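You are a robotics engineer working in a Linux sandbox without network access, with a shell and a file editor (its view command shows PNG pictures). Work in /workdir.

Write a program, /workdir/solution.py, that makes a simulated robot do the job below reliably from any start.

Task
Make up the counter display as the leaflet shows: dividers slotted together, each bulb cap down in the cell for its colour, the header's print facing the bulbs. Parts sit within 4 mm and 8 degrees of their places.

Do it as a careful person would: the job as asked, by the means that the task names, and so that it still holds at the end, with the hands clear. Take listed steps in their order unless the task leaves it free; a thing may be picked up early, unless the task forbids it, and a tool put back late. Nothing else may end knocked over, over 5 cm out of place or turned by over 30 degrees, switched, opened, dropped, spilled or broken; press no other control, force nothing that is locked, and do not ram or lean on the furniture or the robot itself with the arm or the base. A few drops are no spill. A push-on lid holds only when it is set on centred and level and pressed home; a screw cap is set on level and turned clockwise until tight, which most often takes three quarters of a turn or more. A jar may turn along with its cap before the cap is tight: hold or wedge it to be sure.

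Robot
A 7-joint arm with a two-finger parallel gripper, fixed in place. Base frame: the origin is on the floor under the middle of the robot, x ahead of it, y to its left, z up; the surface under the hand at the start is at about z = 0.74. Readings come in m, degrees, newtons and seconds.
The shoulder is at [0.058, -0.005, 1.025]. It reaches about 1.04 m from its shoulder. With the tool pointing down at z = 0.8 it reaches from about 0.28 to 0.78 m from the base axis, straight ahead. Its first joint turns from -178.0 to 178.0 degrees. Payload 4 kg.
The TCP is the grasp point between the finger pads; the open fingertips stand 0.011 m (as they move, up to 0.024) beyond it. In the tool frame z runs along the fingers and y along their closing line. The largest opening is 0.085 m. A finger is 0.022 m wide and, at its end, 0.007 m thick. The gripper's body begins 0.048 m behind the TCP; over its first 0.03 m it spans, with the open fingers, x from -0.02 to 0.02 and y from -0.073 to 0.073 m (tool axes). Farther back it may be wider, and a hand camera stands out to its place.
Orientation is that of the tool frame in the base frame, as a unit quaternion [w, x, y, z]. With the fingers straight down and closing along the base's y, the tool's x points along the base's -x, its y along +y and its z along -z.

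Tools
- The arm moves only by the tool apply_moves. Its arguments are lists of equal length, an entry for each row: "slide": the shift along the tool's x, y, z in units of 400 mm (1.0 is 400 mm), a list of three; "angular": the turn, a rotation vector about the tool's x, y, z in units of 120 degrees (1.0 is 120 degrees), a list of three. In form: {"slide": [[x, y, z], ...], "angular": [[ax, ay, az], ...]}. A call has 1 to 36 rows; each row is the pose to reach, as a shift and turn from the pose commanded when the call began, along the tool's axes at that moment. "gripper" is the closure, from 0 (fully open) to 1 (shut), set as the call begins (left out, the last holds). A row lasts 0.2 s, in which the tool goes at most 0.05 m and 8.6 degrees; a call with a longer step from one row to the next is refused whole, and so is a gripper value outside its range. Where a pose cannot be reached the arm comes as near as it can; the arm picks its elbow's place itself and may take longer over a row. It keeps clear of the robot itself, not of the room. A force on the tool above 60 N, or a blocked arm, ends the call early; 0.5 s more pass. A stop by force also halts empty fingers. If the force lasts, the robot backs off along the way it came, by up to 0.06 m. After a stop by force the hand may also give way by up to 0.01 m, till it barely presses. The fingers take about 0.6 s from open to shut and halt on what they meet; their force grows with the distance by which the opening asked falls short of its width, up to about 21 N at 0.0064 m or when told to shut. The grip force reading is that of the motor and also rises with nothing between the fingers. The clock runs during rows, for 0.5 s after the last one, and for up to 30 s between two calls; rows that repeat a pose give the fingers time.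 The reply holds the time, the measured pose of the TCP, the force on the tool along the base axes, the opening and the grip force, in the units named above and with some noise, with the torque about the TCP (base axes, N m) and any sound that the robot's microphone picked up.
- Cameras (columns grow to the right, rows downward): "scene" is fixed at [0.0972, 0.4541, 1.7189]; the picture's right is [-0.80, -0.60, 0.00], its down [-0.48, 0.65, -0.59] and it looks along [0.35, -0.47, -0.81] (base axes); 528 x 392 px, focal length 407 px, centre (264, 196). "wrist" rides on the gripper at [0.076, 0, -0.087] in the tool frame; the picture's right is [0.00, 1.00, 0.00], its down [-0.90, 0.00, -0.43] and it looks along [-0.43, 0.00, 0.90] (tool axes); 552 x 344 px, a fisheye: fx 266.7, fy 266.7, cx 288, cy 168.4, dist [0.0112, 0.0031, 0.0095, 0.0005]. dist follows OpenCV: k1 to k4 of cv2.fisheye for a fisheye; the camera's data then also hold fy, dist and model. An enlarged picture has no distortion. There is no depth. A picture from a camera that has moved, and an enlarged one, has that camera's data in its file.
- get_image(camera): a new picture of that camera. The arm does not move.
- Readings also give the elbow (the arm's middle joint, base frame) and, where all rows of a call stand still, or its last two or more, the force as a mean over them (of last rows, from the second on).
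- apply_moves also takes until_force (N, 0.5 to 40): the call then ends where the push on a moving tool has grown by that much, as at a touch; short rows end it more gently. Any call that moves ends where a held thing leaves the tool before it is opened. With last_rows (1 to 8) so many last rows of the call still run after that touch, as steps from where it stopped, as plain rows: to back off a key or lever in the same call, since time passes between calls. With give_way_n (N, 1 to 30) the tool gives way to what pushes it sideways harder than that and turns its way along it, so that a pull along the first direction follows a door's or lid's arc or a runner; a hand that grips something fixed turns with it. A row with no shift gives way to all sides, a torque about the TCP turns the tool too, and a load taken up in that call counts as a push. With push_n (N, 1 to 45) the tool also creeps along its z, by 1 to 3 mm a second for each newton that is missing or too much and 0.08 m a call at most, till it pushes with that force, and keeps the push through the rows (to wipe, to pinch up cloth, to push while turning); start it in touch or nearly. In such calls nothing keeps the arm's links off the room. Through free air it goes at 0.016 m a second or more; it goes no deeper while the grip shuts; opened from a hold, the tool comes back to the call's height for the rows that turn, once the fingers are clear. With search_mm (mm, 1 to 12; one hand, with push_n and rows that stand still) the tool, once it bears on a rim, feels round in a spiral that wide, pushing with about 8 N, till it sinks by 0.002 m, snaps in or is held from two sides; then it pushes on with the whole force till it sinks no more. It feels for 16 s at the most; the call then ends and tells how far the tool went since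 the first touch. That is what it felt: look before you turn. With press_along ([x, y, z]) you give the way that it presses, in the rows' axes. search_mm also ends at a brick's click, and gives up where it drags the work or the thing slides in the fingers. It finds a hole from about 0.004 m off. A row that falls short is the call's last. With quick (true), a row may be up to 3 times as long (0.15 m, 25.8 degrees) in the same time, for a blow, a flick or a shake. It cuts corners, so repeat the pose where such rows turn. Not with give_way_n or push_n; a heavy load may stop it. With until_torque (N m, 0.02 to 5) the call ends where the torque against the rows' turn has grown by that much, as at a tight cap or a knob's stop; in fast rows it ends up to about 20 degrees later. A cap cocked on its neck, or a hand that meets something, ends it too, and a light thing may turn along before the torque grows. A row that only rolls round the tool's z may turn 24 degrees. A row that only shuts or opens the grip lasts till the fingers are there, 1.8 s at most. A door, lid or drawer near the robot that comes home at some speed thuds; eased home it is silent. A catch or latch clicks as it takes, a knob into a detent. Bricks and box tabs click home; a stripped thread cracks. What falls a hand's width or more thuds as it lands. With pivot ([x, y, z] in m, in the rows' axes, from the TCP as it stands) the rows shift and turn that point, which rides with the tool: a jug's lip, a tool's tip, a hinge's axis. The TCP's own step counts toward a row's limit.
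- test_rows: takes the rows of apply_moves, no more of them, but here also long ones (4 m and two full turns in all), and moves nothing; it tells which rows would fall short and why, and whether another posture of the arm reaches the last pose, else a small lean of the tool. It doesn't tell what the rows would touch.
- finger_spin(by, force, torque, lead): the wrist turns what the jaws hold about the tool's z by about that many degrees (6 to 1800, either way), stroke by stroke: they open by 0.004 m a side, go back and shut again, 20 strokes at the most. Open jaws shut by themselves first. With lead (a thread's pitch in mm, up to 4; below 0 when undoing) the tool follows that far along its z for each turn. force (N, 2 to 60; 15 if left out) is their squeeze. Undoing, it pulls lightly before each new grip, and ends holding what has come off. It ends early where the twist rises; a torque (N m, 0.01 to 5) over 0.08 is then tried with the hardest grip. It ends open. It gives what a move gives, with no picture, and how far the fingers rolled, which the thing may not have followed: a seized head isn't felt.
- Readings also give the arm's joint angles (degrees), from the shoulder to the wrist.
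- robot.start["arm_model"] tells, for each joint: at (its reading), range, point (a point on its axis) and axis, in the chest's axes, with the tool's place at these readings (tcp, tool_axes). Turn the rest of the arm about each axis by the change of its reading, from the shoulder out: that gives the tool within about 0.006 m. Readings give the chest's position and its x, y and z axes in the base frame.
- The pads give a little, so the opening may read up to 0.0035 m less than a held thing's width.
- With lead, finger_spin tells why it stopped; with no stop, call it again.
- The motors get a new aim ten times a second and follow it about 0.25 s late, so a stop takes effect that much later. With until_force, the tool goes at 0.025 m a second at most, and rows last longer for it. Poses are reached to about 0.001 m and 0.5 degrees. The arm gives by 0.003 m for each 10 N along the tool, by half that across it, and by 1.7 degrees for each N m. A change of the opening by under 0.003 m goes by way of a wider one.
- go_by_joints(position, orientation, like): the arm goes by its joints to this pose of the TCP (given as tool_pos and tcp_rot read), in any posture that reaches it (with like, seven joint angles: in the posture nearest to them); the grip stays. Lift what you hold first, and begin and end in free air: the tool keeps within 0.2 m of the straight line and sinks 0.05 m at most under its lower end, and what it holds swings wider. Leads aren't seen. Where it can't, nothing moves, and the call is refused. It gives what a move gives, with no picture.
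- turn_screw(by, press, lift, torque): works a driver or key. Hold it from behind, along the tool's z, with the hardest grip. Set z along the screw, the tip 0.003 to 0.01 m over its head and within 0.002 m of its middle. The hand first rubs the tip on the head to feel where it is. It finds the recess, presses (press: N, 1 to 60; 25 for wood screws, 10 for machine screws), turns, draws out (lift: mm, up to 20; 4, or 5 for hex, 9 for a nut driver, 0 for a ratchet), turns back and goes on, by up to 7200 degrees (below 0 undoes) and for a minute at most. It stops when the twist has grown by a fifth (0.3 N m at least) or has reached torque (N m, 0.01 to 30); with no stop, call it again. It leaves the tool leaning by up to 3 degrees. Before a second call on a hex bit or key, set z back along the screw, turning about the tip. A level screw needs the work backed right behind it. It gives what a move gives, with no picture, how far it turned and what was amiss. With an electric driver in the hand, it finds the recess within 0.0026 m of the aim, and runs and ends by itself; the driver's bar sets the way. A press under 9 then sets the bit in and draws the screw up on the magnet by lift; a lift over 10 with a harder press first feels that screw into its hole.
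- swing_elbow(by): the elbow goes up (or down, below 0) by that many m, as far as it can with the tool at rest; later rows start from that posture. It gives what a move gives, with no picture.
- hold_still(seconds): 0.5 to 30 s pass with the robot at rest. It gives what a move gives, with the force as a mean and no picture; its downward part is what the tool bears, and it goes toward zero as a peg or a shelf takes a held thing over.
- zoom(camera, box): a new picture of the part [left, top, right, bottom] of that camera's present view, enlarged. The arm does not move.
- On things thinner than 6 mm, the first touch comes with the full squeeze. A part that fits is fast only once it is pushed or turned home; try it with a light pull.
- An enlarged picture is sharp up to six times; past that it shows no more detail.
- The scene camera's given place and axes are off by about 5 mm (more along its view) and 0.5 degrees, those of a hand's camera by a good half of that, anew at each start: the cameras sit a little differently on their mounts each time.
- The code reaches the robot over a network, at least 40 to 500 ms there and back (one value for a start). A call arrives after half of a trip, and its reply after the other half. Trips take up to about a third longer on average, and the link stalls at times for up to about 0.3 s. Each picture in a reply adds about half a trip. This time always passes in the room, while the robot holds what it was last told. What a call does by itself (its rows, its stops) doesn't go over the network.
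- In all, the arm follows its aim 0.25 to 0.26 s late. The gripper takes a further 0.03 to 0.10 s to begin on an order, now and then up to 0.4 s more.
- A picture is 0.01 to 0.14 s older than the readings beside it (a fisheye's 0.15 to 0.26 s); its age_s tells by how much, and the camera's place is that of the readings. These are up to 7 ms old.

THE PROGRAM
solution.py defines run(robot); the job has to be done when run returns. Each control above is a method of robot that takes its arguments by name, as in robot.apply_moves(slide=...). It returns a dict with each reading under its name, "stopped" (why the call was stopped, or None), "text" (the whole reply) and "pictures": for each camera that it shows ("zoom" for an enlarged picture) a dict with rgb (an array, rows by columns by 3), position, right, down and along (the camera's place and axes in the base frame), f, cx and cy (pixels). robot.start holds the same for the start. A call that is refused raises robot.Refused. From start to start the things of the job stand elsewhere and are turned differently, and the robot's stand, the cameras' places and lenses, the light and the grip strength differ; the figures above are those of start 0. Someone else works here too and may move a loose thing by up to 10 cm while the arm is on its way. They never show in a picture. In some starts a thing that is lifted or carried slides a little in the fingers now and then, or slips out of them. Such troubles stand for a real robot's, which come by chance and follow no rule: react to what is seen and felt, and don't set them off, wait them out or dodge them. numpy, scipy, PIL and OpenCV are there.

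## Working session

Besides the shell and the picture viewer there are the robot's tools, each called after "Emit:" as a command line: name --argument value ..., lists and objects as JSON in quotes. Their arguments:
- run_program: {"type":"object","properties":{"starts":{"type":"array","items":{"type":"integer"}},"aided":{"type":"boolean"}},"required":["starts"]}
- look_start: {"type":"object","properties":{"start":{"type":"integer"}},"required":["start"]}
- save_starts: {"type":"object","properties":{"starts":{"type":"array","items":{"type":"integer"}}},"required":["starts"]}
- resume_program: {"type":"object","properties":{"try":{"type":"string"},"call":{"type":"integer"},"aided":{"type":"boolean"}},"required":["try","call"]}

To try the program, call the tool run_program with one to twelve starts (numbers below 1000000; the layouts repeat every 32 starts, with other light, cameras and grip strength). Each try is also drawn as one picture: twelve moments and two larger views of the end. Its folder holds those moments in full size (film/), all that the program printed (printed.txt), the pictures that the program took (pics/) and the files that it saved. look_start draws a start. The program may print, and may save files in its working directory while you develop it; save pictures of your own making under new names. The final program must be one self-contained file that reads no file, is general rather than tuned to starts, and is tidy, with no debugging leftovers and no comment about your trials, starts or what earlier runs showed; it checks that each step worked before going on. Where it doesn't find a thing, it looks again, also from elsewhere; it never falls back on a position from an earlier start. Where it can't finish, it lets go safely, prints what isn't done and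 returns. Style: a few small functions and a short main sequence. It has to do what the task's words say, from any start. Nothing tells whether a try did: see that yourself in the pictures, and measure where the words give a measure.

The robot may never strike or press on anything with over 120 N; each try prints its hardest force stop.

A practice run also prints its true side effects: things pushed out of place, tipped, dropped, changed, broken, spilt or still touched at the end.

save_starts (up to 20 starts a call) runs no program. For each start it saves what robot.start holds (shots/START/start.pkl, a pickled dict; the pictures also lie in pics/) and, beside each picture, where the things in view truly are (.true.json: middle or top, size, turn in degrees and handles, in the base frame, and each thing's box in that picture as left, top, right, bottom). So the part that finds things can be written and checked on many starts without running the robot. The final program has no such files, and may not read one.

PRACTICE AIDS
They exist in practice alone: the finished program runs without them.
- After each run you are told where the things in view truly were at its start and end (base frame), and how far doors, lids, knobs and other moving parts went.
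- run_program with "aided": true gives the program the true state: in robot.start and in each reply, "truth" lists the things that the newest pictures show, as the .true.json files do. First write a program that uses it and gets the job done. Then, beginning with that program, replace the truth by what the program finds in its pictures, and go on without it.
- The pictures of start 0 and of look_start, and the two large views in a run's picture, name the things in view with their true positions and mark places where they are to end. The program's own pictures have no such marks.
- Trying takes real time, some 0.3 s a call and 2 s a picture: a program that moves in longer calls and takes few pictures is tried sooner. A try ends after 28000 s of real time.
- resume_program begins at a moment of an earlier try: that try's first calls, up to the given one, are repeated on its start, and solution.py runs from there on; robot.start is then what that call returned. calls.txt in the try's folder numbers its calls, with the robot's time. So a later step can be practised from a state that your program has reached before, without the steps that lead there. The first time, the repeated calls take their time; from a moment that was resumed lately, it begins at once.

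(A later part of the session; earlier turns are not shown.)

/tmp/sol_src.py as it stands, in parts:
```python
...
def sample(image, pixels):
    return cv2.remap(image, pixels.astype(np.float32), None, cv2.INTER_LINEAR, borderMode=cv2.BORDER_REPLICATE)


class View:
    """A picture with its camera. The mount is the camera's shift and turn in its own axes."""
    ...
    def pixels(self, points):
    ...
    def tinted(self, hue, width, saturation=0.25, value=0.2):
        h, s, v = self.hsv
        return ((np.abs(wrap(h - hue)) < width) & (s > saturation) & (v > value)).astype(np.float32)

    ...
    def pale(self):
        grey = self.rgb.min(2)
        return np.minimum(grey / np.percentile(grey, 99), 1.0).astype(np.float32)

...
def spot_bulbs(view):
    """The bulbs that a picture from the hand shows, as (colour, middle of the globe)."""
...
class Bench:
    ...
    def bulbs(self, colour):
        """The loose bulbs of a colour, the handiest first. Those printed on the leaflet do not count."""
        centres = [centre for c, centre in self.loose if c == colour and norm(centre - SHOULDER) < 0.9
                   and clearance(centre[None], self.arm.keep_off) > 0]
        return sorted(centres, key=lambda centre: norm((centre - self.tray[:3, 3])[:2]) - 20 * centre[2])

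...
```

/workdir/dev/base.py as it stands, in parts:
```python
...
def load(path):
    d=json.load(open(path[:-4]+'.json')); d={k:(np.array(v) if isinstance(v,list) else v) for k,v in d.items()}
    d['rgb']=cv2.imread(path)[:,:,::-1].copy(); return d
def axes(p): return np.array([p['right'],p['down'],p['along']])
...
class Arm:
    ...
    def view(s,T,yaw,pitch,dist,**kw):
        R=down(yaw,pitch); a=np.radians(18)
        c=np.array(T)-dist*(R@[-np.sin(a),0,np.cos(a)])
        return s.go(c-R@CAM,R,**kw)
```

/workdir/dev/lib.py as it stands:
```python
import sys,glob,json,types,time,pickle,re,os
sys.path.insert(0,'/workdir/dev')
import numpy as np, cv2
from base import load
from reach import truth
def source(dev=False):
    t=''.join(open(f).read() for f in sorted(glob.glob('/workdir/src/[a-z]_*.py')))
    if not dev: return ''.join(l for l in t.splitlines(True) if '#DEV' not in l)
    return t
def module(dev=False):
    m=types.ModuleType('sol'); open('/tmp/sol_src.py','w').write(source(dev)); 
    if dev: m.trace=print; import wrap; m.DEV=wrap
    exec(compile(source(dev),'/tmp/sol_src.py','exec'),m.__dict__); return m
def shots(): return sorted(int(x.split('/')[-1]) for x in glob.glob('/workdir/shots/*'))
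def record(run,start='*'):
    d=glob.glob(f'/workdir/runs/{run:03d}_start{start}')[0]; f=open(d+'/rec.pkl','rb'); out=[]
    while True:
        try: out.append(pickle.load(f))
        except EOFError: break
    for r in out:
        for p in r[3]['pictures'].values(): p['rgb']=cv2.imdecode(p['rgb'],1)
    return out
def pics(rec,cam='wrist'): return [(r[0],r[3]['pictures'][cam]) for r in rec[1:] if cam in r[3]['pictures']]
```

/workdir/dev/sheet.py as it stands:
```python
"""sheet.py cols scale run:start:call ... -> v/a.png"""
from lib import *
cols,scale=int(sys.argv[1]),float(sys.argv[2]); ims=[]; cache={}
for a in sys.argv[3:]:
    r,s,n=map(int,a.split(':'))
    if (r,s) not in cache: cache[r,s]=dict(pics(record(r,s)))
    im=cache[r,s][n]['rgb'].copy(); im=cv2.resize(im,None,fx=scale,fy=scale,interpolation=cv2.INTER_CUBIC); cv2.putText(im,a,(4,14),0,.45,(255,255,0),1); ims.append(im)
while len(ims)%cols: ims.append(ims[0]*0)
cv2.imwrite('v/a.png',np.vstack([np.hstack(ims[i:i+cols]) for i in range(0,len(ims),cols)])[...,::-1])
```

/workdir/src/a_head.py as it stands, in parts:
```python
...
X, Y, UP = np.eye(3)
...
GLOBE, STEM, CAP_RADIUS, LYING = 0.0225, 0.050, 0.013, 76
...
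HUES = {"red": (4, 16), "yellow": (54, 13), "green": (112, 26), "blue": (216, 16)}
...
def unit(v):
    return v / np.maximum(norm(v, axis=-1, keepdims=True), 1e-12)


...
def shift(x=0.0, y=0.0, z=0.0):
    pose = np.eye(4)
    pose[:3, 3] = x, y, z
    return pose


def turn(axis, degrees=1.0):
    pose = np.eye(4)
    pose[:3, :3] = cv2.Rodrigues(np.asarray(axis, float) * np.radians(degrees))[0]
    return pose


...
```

```bash
cd /workdir && python - <<'E'
import sys; sys.path.insert(0,'dev')
from lib import *
for s in (16,7):
  for f in glob.glob(f'/workdir/shots/{s}/pics/*scene.true.json'):
    T=json.load(open(f)); T=T if isinstance(T,list) else T.get('things',T)
    print(s,[(t['name'][:3],t['centre']) for t in T if 'bulb' in t['name']])
E
grep -n "get_image" runs/019_start16/log.txt | awk '{print $2}' | tr '\n' ' '; echo;  grep -n "get_image" runs/019_start7/log.txt | awk '{print $2}' | tr '\n' ' '; python dev/sheet.py 3 1 19:16:173 19:16:166 19:16:168 19:7:178 19:7:171 19:7:173 19:1:188 19:1:203 19:15:201
```

```text
16 [('yel', [0.374, 0.597, 0.776]), ('blu', [0.466, 0.076, 0.776]), ('gre', [0.756, 0.342, 0.776]), ('red', [0.611, 0.449, 0.776]), ('blu', [0.473, 0.484, 0.776]), ('gre', [0.647, 0.062, 0.776]), ('red', [0.654, 0.363, 0.776]), ('yel', [0.494, 0.248, 0.78]), ('gre', [0.551, -0.002, 0.776])]
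7 [('yel', [0.548, -0.519, 0.776]), ('blu', [0.55, -0.403, 0.776]), ('gre', [0.617, -0.22, 0.776]), ('red', [0.573, 0.016, 0.776]), ('blu', [0.275, -0.359, 0.776]), ('gre', [0.441, -0.44, 0.78]), ('red', [0.264, -0.224, 0.776]), ('yel', [0.44, -0.316, 0.78]), ('gre', [0.248, -0.134, 0.776])]
#2 #4 #6 #8 #10 #12 #14 #16 #19 #24 #31 #33 #38 #45 #47 #52 #58 #60 #65 #71 #73 #78 #84 #86 #88 #93 #99 #101 #106 #112 #114 #119 #125 #127 #132 #138 #140 #145 #153 #155 #160 #166 #168 #173 #179 #181 #186 #190 #194 #198 
#2 #4 #6 #8 #10 #12 #14 #16 #18 #23 #29 #31 #36 #44 #46 #51 #57 #59 #64 #71 #73 #78 #84 #86 #88 #90 #92 #94 #99 #106 #108 #113 #122 #124 #129 #138 #140 #142 #144 #149 #158 #160 #165 #171 #173 #178 #186 #194 #196 #198 #205 
```

View /workdir/v/a.png

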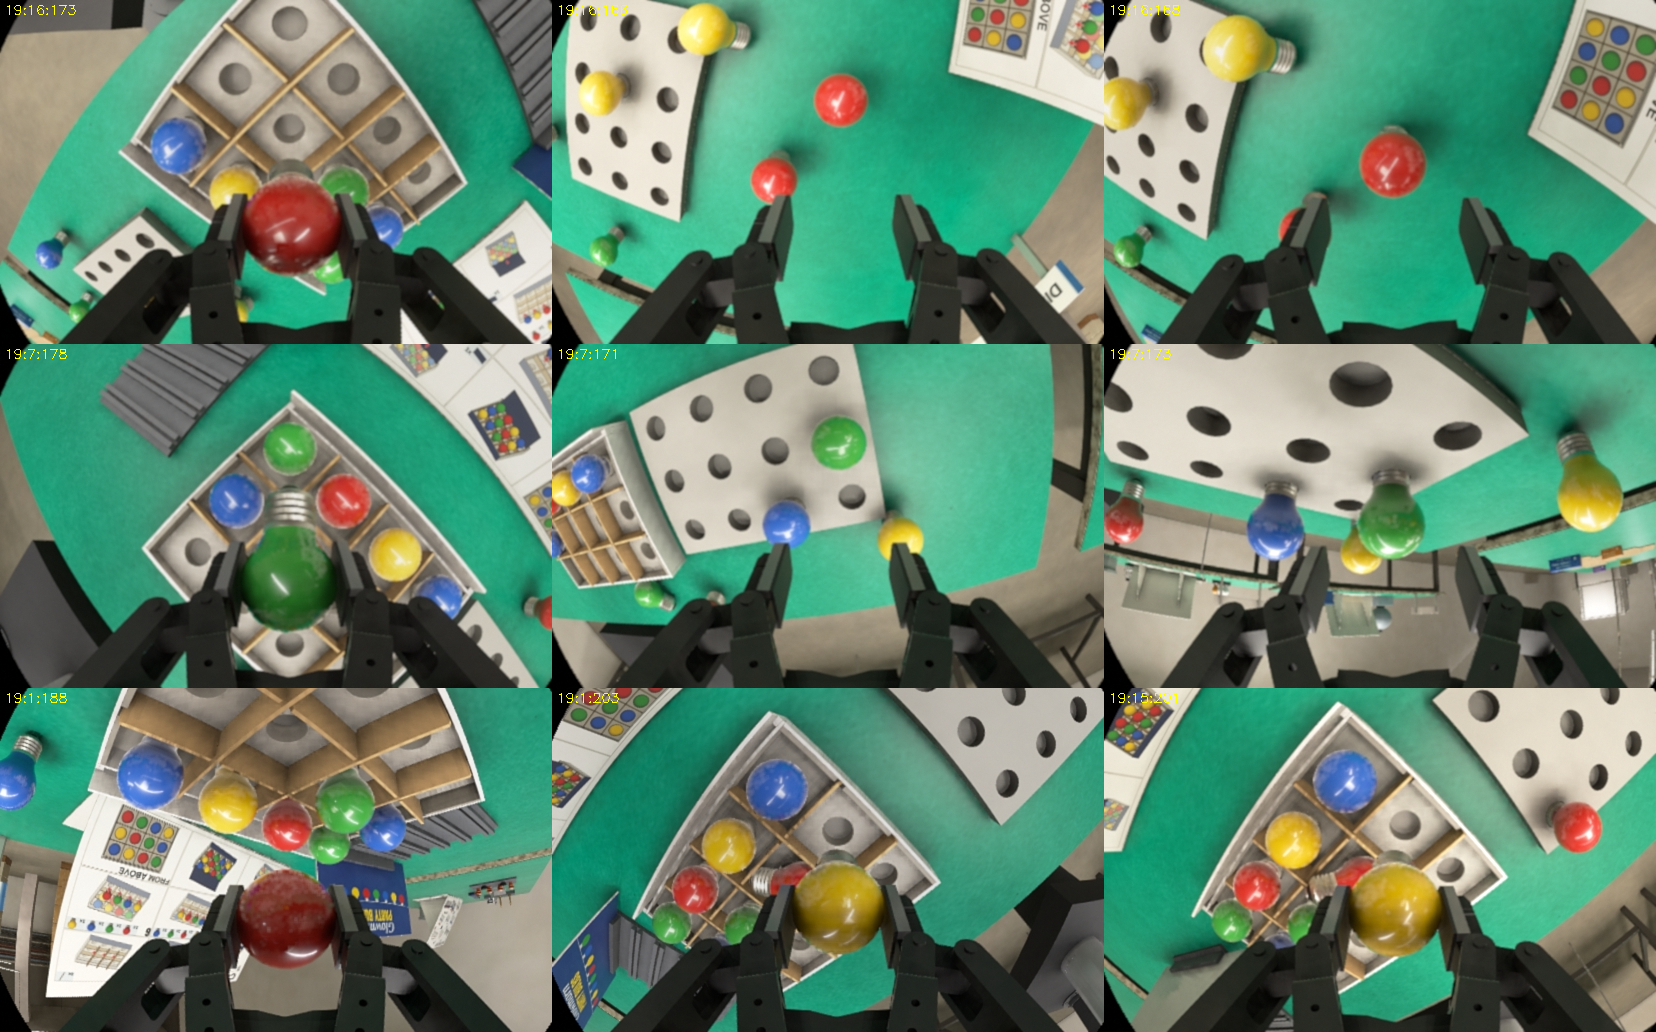

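```bash
cd /workdir && cat dev/t_pad.py dev/ed.py dev/t_lying.py dev/mock.py; grep TRAY runs/019_start1/log.txt runs/015_start3/log.txt
```

```text
from lib import *
S=module(True); globals().update({k:v for k,v in vars(S).items() if not k.startswith('__') and k!='truth'}); S.trace=lambda *a:None
def mount_of(d):
    l=[l for l in open(d+'/log.txt') if l.startswith('TRAY')][-1]; return np.array(re.findall(r'\[(.*?)\]',l)[-1].split(),float)
res=[]; ims=[]
for s in (3,4,7,9,10,11):
    d=f'runs/015_start{s}'; rec={r[0]:r for r in record(15,s)}; mount=mount_of(d); L=open(d+'/log.txt').read().split('\n')
    for i,l in enumerate(L):
        if 'pairs' in l:
            n=int(re.match(r'  #(\d+)',L[i-1])[1]); 
            if 'wrist' not in rec[n-2][3]['pictures']: continue
            hi=View(rec[n-2][3]['pictures']['wrist'],mount); lo=View(rec[n][3]['pictures']['wrist'],mount)
            aim=np.array(rec[n-1][3]['tool_pos'])-[0,0,0.073]
            B=spot_bulbs(hi)
            if not B: continue
            col,c=min(B,key=lambda b:norm((b[1]-aim)[:2])); c=at_rest(hi,c)
            T=[t for t in rec[n][3]['truth'] if 'bulb' in t['name'] and norm(np.array(t['centre'][:2])-c[:2])<0.01]
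            out=[]
            for v in (hi,lo):
                px=v.pixels(np.r_[c[:2],FLOOR]+ring(0.026,36))[None]
                out+= [sample(v.table(),px).mean(), sample(((v.hsv[1]<0.25)&(v.hsv[2]>0.3)).astype(np.float32),px).mean()]
            pr=[np.array(x.split(','),float)[0] for x in re.findall(r'array\(\[(.*?)\]',l)]
            res.append((T[0]['centre'][2] if T else 0,s,n,col,np.round(out,2),pr))
for r in sorted(res,key=lambda r:(r[0],r[4][0])): print(*r[:5],np.round(r[5],1))
def sub(f,a,b):
    f='/workdir/'+(f if '/' in f else 'src/'+f); t=open(f).read(); assert t.count(a)==1,(f,a,t.count(a)); open(f,'w').write(t.replace(a,b))
def cut(f,a,b,new):
    f='/workdir/'+(f if '/' in f else 'src/'+f); t=open(f).read(); assert t.count(a)==1,(f,a,t.count(a)); i=t.index(a); j=t.index(b,i+1) if b else len(t); open(f,'w').write(t[:i]+new+t[j:])
from mock import *
S.trace=lambda *a:None
def mount_of(d):
    l=[l for l in open(d+'/log.txt') if l.startswith('TRAY')][-1]; return np.array(re.findall(r'\[(.*?)\]',l)[-1].split(),float)
rec=dict(pics(record(15,7))); mount=mount_of('runs/015_start7'); ims=[]
for n in (153,157,233,235,240,261,263):
    v=View(rec[n],mount)
    for c,p in spot_bulbs(v):
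        if c=='blue' and norm(p[:2]-[.258,-.283])<.09:
            t0=time.time(); b=fit_bulb(v,c,p); print(n,p,b[:3,3],(b[:3,3]-b[:3,2]*.014).round(4),bearing(-b[:3,2]),round(time.time()-t0,2))
class V:
    def table(s): return np.ones((344,552),np.float32)
    def pixels(s,p): return np.zeros(p.shape[:-1]+(2,))
rng=np.random.default_rng(0)
for s in (0,1,2,3,5,14):
    f,b=bench_of(s); b.slots=[0.125]; loose=b.loose; row=[]; top=0.788
    b.seated=[card_solid('long divider',shift(0,y,top),0) for y in (.031,-.031)]+[card_solid('short divider',shift(x,0,top)@turn(UP,90),0) for x in (-CELL,0,CELL)]
    base=list(b.seated); t0=time.time()
    for k in range(9):
        i=rng.integers(8,12); b.seated=base+[solid(shift(*c+(SEAT+STEM)*UP),(0,0,-STEM),(0,0,0),GLOBE) for c in CELLS[:i]]
        c=loose[k%len(loose)][1]; b.loose=[loose[j] for j in rng.choice(len(loose),11-i,replace=False) if j!=k%len(loose)]; h=rng.uniform(-180,180)
        L=[]; S.trace=lambda *a:L.append(a)
        p=plan_bulb_grip(b,V(),shift(c[0],c[1],TABLE+GLOBE)@turn(UP,bearing(c-SHOULDER)+h)@turn(Y,-76),CELLS[i])
        row.append(f"r{norm((c-SHOULDER)[:2]):.2f} h{h:.0f} "+('NONE' if p is None else 'p%d:%d'%(L[-1][1][1],L[-1][2])))
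    print(s,' | '.join(row),round((time.time()-t0)/9,2))
"""Plans offline on true layouts: reach, grips and travel paths, with a kinematic stand-in for the robot."""
from lib import *
from scipy.spatial.transform import Rotation as Rot
S=module(True); globals().update({k:v for k,v in vars(S).items() if not k.startswith('__') and k!='truth'})
class Fake:
    def __init__(s,start):
        s.start=start; s.P=shift(*start['tool_pos']); s.P[:3,:3]=Rot.from_quat(np.roll(start['tcp_rot'],-1)).as_matrix(); s.w=0.085; s.j=start['joint angles'][6]+180; s.bad=[]; s.rows=0
    def apply_moves(s,slide,angular,gripper=None,**kw):
        assert len(slide)<=36; last=np.eye(4)
        if gripper is not None: assert 0<=gripper<=1; s.w=0.085*(1-gripper)
        for a,b in zip(slide,angular):
            T=shift(*np.array(a)*.4)@turn(b,120); d=inv(last)@T; last=T; s.rows+=1
            assert norm(d[:3,3])<=0.05 and norm(turn_of(d))<=8.6,(norm(d[:3,3]),norm(turn_of(d)))
            tw=twist(s.P@T)
            if tw is None: s.bad.append('reach')
            else:
                s.j+=wrap(tw-s.j)
                if not -12<s.j<372: s.bad.append('twist%d'%s.j)
        s.P=s.P@last
        return dict(tool_pos=s.P[:3,3],tcp_rot=np.roll(Rot.from_matrix(s.P[:3,:3]).as_quat(),1),gripper_width=s.w,stopped=None,**{'joint angles':[0]*6+[s.j-180]})
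def bench_of(s):
    T=truth(s); f=Fake(pickle.load(open(f'/workdir/shots/{s}/start.pkl','rb'))); b=Bench(Arm(f))
    t=[t for t in T if 'tray' in t['name']][0]; h=[t for t in T if 'header' in t['name']][0]
    b.tray=standing(*t['centre'][:2],t['yaw'])@shift(0,-0.0039); b.rack=standing(*h['centre'][:2],h['yaw'])@shift(0,-0.125)
    b.loose=[(t['name'].split()[0],np.array(t['centre'])+[0,0,0.014]) for t in T if 'bulb' in t['name'] and t['tilt']<20]
    return f,b
if __name__=='__main__':
  for s in map(int,sys.argv[1:]):
    f,b=bench_of(s); L=[]; S.trace=lambda *a:L.append(a); t0=time.time(); top=0.788
    for slot,seat in ((0.042,shift(0,.031,top)),(0.084,shift(0,-.031,top)),(0.0,shift(-CELL,0,top)@turn(UP,90)),(-.042,shift(0,0,top)@turn(UP,90)),(-.084,shift(CELL,0,top)@turn(UP,90)),(0.125,shift(0,HEADER_SLOT,0.894))):
        try: grip,lean,place=plan_card_grip(b,slot,seat)
        except Unfinished as e: print('  ',e); b.slots.remove(slot); continue
        pick=b.card(slot)@lean@grip; a=b.arm; a.load=np.zeros((0,3))
        a.travel(viewpoint(b.card(slot)[:3,3],0.27,np.clip(twist(pick),25,335))); a.travel(pick@shift(z=-.045),CARD_GAP); a.line(pick); a.line(shift(z=.03)@pick); a.load=placed(inv(grip),card_outline(RACK_SLOTS[slot])); a.travel(shift(z=0.07)@b.tray@place@grip)
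        b.slots.remove(slot); b.seated.append(card_solid(RACK_SLOTS[slot],seat,0))
    print(s,' | '.join('%d,%d,p%d,r%d:%d'%(l[1][0]*1000,l[1][1],l[1][2],l[1][3],l[2]) for l in L if l[0]=='GRIP'),sorted(set(f.bad))[:3],f.rows,'%.0fs'%(time.time()-t0))
runs/019_start1/log.txt:TRAY [ 0.5817 -0.1894] -136.55825663907783 [ 0.0001  0.0003 -0.004  -0.0848 -0.1823  0.2547]
runs/015_start3/log.txt:TRAY [0.4461 0.0405] -6.4895672799057555 [-0.002   0.0024  0.0017 -0.1771  0.0736  0.0357]
```

```bash
cd /workdir && cat > dev/mk_bulbs.py <<'E'
from lib import *
S=module(True); globals().update({k:v for k,v in vars(S).items() if not k.startswith('__') and k!='truth'}); S.trace=lambda *a:None
def mount_of(d):
    l=[l for l in open(d+'/log.txt') if l.startswith('TRAY')][-1]; return np.array(re.findall(r'\[(.*?)\]',l)[-1].split(),float)
out=[]
for d in sorted(glob.glob('runs/015_*')+glob.glob('runs/019_*')):
    run,s=int(d[5:8]),int(d.split('start')[1]); rec=record(run,s); mount=mount_of(d)
    l=[l for l in open(d+'/log.txt') if l.startswith('TRAY')][-1]; tray=np.array(re.findall(r'\[(.*?)\]',l)[0].split(),float)
    for r in rec[80:]:
        if 'wrist' not in r[3]['pictures']: continue
        v=View(r[3]['pictures']['wrist'],mount)
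        if not 0.93<v.origin[2]<1.03 or v.axes[2,2]>-0.7: continue
        for col,c in spot_bulbs(v):
            px=v.pixels(c)
            if norm(px-[288,105])<45 and norm(c[:2]-tray)>0.16:
                T=[t for t in r[3].get('truth',[]) if 'bulb' in t['name'] and norm(np.array(t['centre'][:2])-c[:2])<0.02]
                out.append((run,s,r[0],col,c,v.picture,mount,(T[0]['centre'][2],T[0]['tilt']) if T else None))
pickle.dump(out,open('/tmp/bulbs.pkl','wb')); print(len(out))
E
python dev/mk_bulbs.py; cat > /tmp/t.py <<'E'
import sys; sys.path.insert(0,'/workdir/dev')
from lib import *
import collections
D=pickle.load(open('/tmp/bulbs.pkl','rb')); G=collections.defaultdict(list)
for run,s,n,col,c,p,m,T in D: G[T,col].append(round(c[2]*1000,0))
for k in sorted(G,key=str): print(k,len(G[k]),np.percentile(G[k],[0,10,50,90,100]))
E
python /tmp/t.py
```

```text
149
((0.759, 76), 'blue') 5 [759. 759. 760. 760. 760.]
((0.759, 76), 'yellow') 8 [762.  762.  762.5 763.  763. ]
((0.776, 0), 'blue') 19 [786. 786. 787. 788. 788.]
((0.776, 0), 'green') 29 [785. 786. 787. 789. 790.]
((0.776, 0), 'red') 15 [787.  787.4 789.  790.  790. ]
((0.776, 0), 'yellow') 16 [789.  789.5 791.  792.  792. ]
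((0.78, 0), 'blue') 2 [788.  788.1 788.5 788.9 789. ]
((0.78, 0), 'green') 2 [788.  788.3 789.5 790.7 791. ]
((0.78, 0), 'red') 11 [786. 786. 787. 787. 787.]
((0.78, 0), 'yellow') 4 [789.  789.3 790.5 791.7 792. ]
(None, 'blue') 11 [785. 786. 788. 789. 789.]
(None, 'red') 17 [786. 787. 788. 789. 789.]
(None, 'yellow') 10 [782.  788.3 790.5 792.1 793. ]
```

```bash
cd /workdir && cat > /tmp/t2.py <<'E'
import sys; sys.path.insert(0,'/workdir/dev')
from lib import *
S=module(True); globals().update({k:v for k,v in vars(S).items() if not k.startswith('__') and k!='truth'}); S.trace=lambda *a:None
D=pickle.load(open('/tmp/bulbs.pkl','rb'))
STALK=np.array([(0,y*r,-s) for s,r in [(.024,.011),(.026,.011)]+[(s,.012) for s in np.arange(.030,.0425,.002)]+[(.045,.008),(.048,.007)] for y in np.linspace(-1,1,11)])
AROUND=np.array([(0,y,-s) for s in np.arange(.032,.05,.002) for y in (-.0165,.0165)]+[(0,y,-.058) for y in np.linspace(-.01,.01,9)])
def score(view,colour,centre,tilts=(40,58,76)):
    table=view.table(); neck=view.tinted(*HUES[colour]); grey=(1-table)*(view.hsv[1]<0.35)
    metal=grey*np.clip((0.95-view.pale())/0.15,0,1)
    sight=centre-view.origin; res=[]
    for tilt in tilts:
        poses=np.array([shift(*centre)@turn(UP,h)@turn(Y,-tilt) for h in range(0,360,3)])
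        pts=np.einsum('hij,nj->hni',poses[:,:3,:3],np.r_[STALK,AROUND])+centre
        vis=norm(np.cross(unit(pts-view.origin),sight),axis=-1)>GLOBE+0.001
        px=view.pixels(pts); n=len(STALK)
        e=np.c_[2*sample(neck,px[:,:22])-1,2*sample(metal,px[:,22:n])-1,-sample(metal,px[:,n:])*2]
        sc=(e*vis).sum(1); k=sc.argmax(); res.append((round(float(sc[k])),tilt,k*3,int(vis[k,:n].sum())))
    return max(res),res
R=[]
for run,s,n,col,c,p,m,T in D:
    v=View(p,m); b,res=score(v,col,c); R.append((b,run,s,n,col,T,round(c[2],3),res,v,c))
R.sort(key=lambda r:-r[0][0]); ims=[]
for r in R[:32]:
    print(r[:7],[x[0] for x in r[7]]); v,c=r[8:]; x,y=v.pixels(c).astype(int); im=cv2.getRectSubPix(v.picture['rgb'],(140,140),(float(x),float(y))); im=cv2.resize(im,None,fx=1.4,fy=1.4); cv2.putText(im,str(r[0][:2]),(2,14),0,.5,(255,255,0),1); ims.append(im)
cv2.imwrite('v/a.png',np.vstack([np.hstack(ims[i:i+8]) for i in range(0,32,8)])[...,::-1])
E
python /tmp/t2.py
```

```text
((94, 76, np.int64(135), 114), 19, 1, 214, 'yellow', (0.759, 76), np.float64(0.763)) [0, 11, 94]
((94, 76, np.int64(135), 112), 19, 1, 220, 'yellow', (0.759, 76), np.float64(0.763)) [0, 4, 94]
((88, 76, np.int64(135), 113), 19, 1, 218, 'yellow', (0.759, 76), np.float64(0.763)) [0, 9, 88]
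((88, 76, np.int64(138), 109), 19, 1, 224, 'yellow', (0.759, 76), np.float64(0.762)) [0, -2, 88]
((84, 76, np.int64(138), 113), 19, 1, 216, 'yellow', (0.759, 76), np.float64(0.763)) [0, 8, 84]
((84, 76, np.int64(138), 112), 19, 1, 222, 'yellow', (0.759, 76), np.float64(0.762)) [0, 5, 84]
((84, 76, np.int64(135), 108), 19, 1, 226, 'yellow', (0.759, 76), np.float64(0.762)) [0, -6, 84]
((82, 76, np.int64(135), 107), 19, 1, 228, 'yellow', (0.759, 76), np.float64(0.762)) [0, -10, 82]
((71, 58, np.int64(84), 104), 19, 12, 255, 'red', (0.78, 0), np.float64(0.786)) [51, 71, 21]
((71, 58, np.int64(84), 104), 19, 12, 257, 'red', (0.78, 0), np.float64(0.787)) [52, 71, 25]
((71, 58, np.int64(87), 106), 19, 12, 261, 'red', (0.78, 0), np.float64(0.787)) [52, 71, 21]
((70, 58, np.int64(84), 106), 19, 12, 259, 'red', (0.78, 0), np.float64(0.787)) [53, 70, 26]
((70, 58, np.int64(42), 105), 19, 15, 177, 'red', (0.78, 0), np.float64(0.786)) [49, 70, 31]
((70, 76, np.int64(249), 114), 19, 16, 179, 'yellow', None, np.float64(0.782)) [20, 61, 70]
((69, 58, np.int64(84), 104), 19, 12, 253, 'red', (0.78, 0), np.float64(0.787)) [53, 69, 23]
((67, 58, np.int64(81), 103), 19, 12, 247, 'red', (0.78, 0), np.float64(0.787)) [53, 67, 45]
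((66, 58, np.int64(0), 106), 19, 1, 179, 'red', (0.78, 0), np.float64(0.786)) [54, 66, 50]
((65, 58, np.int64(81), 103), 19, 12, 249, 'red', (0.78, 0), np.float64(0.787)) [54, 65, 42]
((64, 58, np.int64(306), 96), 15, 9, 162, 'green', (0.776, 0), np.float64(0.786)) [1, 64, 52]
((64, 58, np.int64(309), 101), 19, 12, 87, 'green', (0.776, 0), np.float64(0.789)) [24, 64, 44]
((64, 58, np.int64(81), 102), 19, 12, 174, 'red', (0.78, 0), np.float64(0.787)) [51, 64, 47]
((64, 58, np.int64(87), 102), 19, 12, 251, 'red', (0.78, 0), np.float64(0.787)) [53, 64, 38]
((62, 58, np.int64(315), 98), 15, 9, 203, 'yellow', None, np.float64(0.79)) [24, 62, 48]
((61, 76, np.int64(111), 103), 19, 15, 194, 'yellow', None, np.float64(0.792)) [40, 48, 61]
((61, 58, np.int64(42), 105), 19, 15, 266, 'red', None, np.float64(0.787)) [33, 61, 47]
((60, 58, np.int64(39), 107), 19, 15, 274, 'red', None, np.float64(0.787)) [32, 60, 44]
((59, 76, np.int64(69), 105), 15, 4, 191, 'yellow', None, np.float64(0.793)) [-3, 43, 59]
((59, 58, np.int64(315), 94), 15, 9, 176, 'red', None, np.float64(0.786)) [5, 59, 46]
((59, 58, np.int64(39), 107), 19, 15, 262, 'red', None, np.float64(0.787)) [32, 59, 44]
((59, 58, np.int64(42), 107), 19, 15, 278, 'red', None, np.float64(0.788)) [34, 59, 44]
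((59, 58, np.int64(39), 107), 19, 15, 282, 'red', None, np.float64(0.788)) [34, 59, 45]
((59, 58, np.int64(39), 107), 19, 15, 286, 'red', None, np.float64(0.788)) [34, 59, 45]
```

View /workdir/v/a.png

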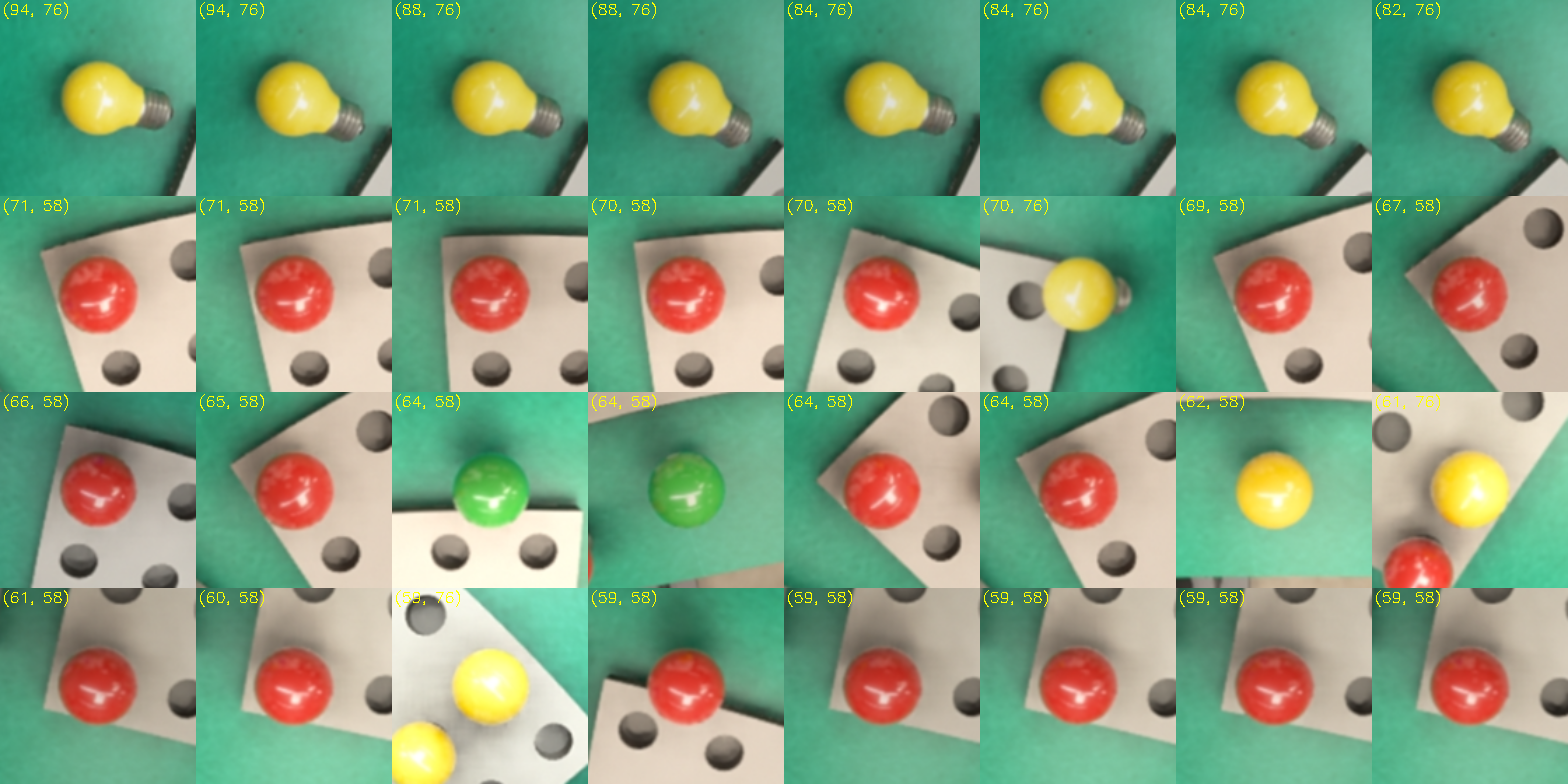

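```bash
cd /workdir && cat > /tmp/t2.py <<'E'
import sys; sys.path.insert(0,'/workdir/dev')
from lib import *
S=module(True); globals().update({k:v for k,v in vars(S).items() if not k.startswith('__') and k!='truth'}); S.trace=lambda *a:None
D=pickle.load(open('/tmp/bulbs.pkl','rb'))
def grid(across,down): return np.array([(0,y,-z) for y in across for z in down])/1000
PARTS=[grid(range(-9,10,3),(24,26)), grid(range(-10,11,2),range(31,44,2)), np.r_[grid((-16,16),range(31,50,2)),grid(range(-12,13,4),(62,))]]
def score(view,colour,centre,tilts=(35,50,76)):
    table=view.tinted(160,25,0.15,0.05); images=[view.tinted(*HUES[colour]),1-table,table]
    sight=centre-view.origin; res=[]
    for tilt in tilts:
        axes=np.array([(turn(UP,h)@turn(Y,-tilt))[:3,:3].T for h in range(360)]); parts=[]
        for image,part in zip(images,PARTS):
            pts=centre+part@axes
            vis=norm(np.cross(unit(pts-view.origin),sight),axis=-1)>GLOBE+0.001
            parts.append((sample(image,view.pixels(pts))*vis).sum(1)/np.maximum(vis.sum(1),10))
        sc=sum(parts); k=sc.argmax(); res.append((round(float(sc[k]),2),tilt,int(k),[round(float(p[k]),2) for p in parts]))
    return max(res),res
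R=[]
for run,s,n,col,c,p,m,T in D:
    v=View(p,m); b,res=score(v,col,c); R.append((b,run,s,n,col,T,round(c[2],3),res,v,c))
R.sort(key=lambda r:-r[0][0]); ims=[]
for r in R[:32]:
    print(r[:6],[x[0] for x in r[7]]); v,c=r[8:]; x,y=v.pixels(c).astype(int); im=cv2.getRectSubPix(v.picture['rgb'],(140,140),(float(x),float(y))); im=cv2.resize(im,None,fx=1.4,fy=1.4); cv2.putText(im,str(r[0][:2]),(2,14),0,.5,(255,255,0),1); ims.append(im)
cv2.imwrite('v/a.png',np.vstack([np.hstack(ims[i:i+8]) for i in range(0,32,8)])[...,::-1])
E
python /tmp/t2.py
```

```text
((3.0, 76, 285, [1.0, 1.0, 1.0]), 15, 7, 233, 'blue', (0.759, 76)) [1.55, 1.79, 3.0]
((3.0, 76, 285, [1.0, 1.0, 1.0]), 15, 7, 240, 'blue', (0.759, 76)) [1.55, 1.77, 3.0]
((3.0, 76, 285, [1.0, 1.0, 1.0]), 15, 7, 247, 'blue', (0.759, 76)) [1.55, 1.79, 3.0]
((3.0, 76, 286, [1.0, 1.0, 1.0]), 15, 7, 254, 'blue', (0.759, 76)) [1.55, 1.76, 3.0]
((3.0, 76, 286, [1.0, 1.0, 1.0]), 15, 7, 261, 'blue', (0.759, 76)) [1.52, 1.77, 3.0]
((2.8, 76, 135, [0.8, 1.0, 1.0]), 19, 1, 214, 'yellow', (0.759, 76)) [1.16, 1.68, 2.8]
((2.79, 76, 135, [0.8, 0.99, 1.0]), 19, 1, 218, 'yellow', (0.759, 76)) [1.13, 1.69, 2.79]
((2.79, 76, 135, [0.8, 0.99, 1.0]), 19, 1, 220, 'yellow', (0.759, 76)) [1.09, 1.62, 2.79]
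((2.78, 76, 135, [0.8, 0.98, 1.0]), 19, 1, 216, 'yellow', (0.759, 76)) [1.25, 1.71, 2.78]
((2.75, 76, 138, [0.8, 0.95, 1.0]), 19, 1, 222, 'yellow', (0.759, 76)) [1.15, 1.62, 2.75]
((2.6, 76, 137, [0.6, 1.0, 1.0]), 19, 1, 224, 'yellow', (0.759, 76)) [1.21, 1.64, 2.6]
((2.58, 76, 138, [0.6, 0.98, 1.0]), 19, 1, 226, 'yellow', (0.759, 76)) [1.2, 1.65, 2.58]
((2.49, 76, 137, [0.5, 0.99, 1.0]), 19, 1, 228, 'yellow', (0.759, 76)) [1.24, 1.61, 2.49]
((1.94, 50, 46, [0.0, 0.94, 1.0]), 19, 16, 179, 'yellow', None) [1.55, 1.94, 1.45]
((1.89, 50, 128, [0.0, 0.98, 0.9]), 19, 15, 274, 'red', None) [1.35, 1.89, 1.54]
((1.88, 50, 128, [0.0, 0.98, 0.91]), 19, 15, 266, 'red', None) [1.35, 1.88, 1.56]
((1.88, 50, 129, [0.0, 0.99, 0.89]), 19, 15, 278, 'red', None) [1.35, 1.88, 1.53]
((1.87, 50, 126, [0.0, 0.97, 0.89]), 19, 15, 286, 'red', None) [1.35, 1.87, 1.55]
((1.86, 50, 127, [0.0, 0.97, 0.89]), 19, 15, 270, 'red', None) [1.35, 1.86, 1.59]
((1.86, 50, 129, [0.0, 0.99, 0.87]), 19, 15, 282, 'red', None) [1.35, 1.86, 1.56]
((1.84, 76, 350, [0.11, 0.75, 0.97]), 19, 1, 179, 'red', (0.78, 0)) [1.37, 1.74, 1.84]
((1.83, 50, 129, [0.0, 0.98, 0.85]), 19, 15, 262, 'red', None) [1.35, 1.83, 1.53]
((1.82, 50, 357, [0.0, 1.0, 0.82]), 19, 12, 159, 'green', (0.78, 0)) [1.27, 1.82, 1.59]
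((1.81, 76, 36, [0.08, 0.74, 0.99]), 19, 15, 177, 'red', (0.78, 0)) [1.35, 1.69, 1.81]
((1.81, 50, 130, [0.0, 1.0, 0.81]), 19, 15, 258, 'red', None) [1.29, 1.81, 1.59]
((1.78, 50, 87, [0.0, 0.99, 0.79]), 19, 12, 174, 'red', (0.78, 0)) [1.28, 1.78, 1.54]
((1.78, 50, 85, [0.0, 1.0, 0.78]), 19, 12, 249, 'red', (0.78, 0)) [1.28, 1.78, 1.6]
((1.77, 50, 85, [0.0, 1.0, 0.77]), 19, 12, 247, 'red', (0.78, 0)) [1.27, 1.77, 1.6]
((1.75, 50, 89, [0.0, 0.99, 0.76]), 19, 12, 251, 'red', (0.78, 0)) [1.27, 1.75, 1.59]
((1.73, 76, 77, [0.01, 0.75, 0.96]), 19, 12, 261, 'red', (0.78, 0)) [1.37, 1.69, 1.73]
((1.72, 50, 87, [0.0, 1.0, 0.72]), 19, 12, 253, 'red', (0.78, 0)) [1.27, 1.72, 1.64]
((1.72, 50, 85, [0.0, 1.0, 0.72]), 19, 12, 255, 'red', (0.78, 0)) [1.26, 1.72, 1.69]
```

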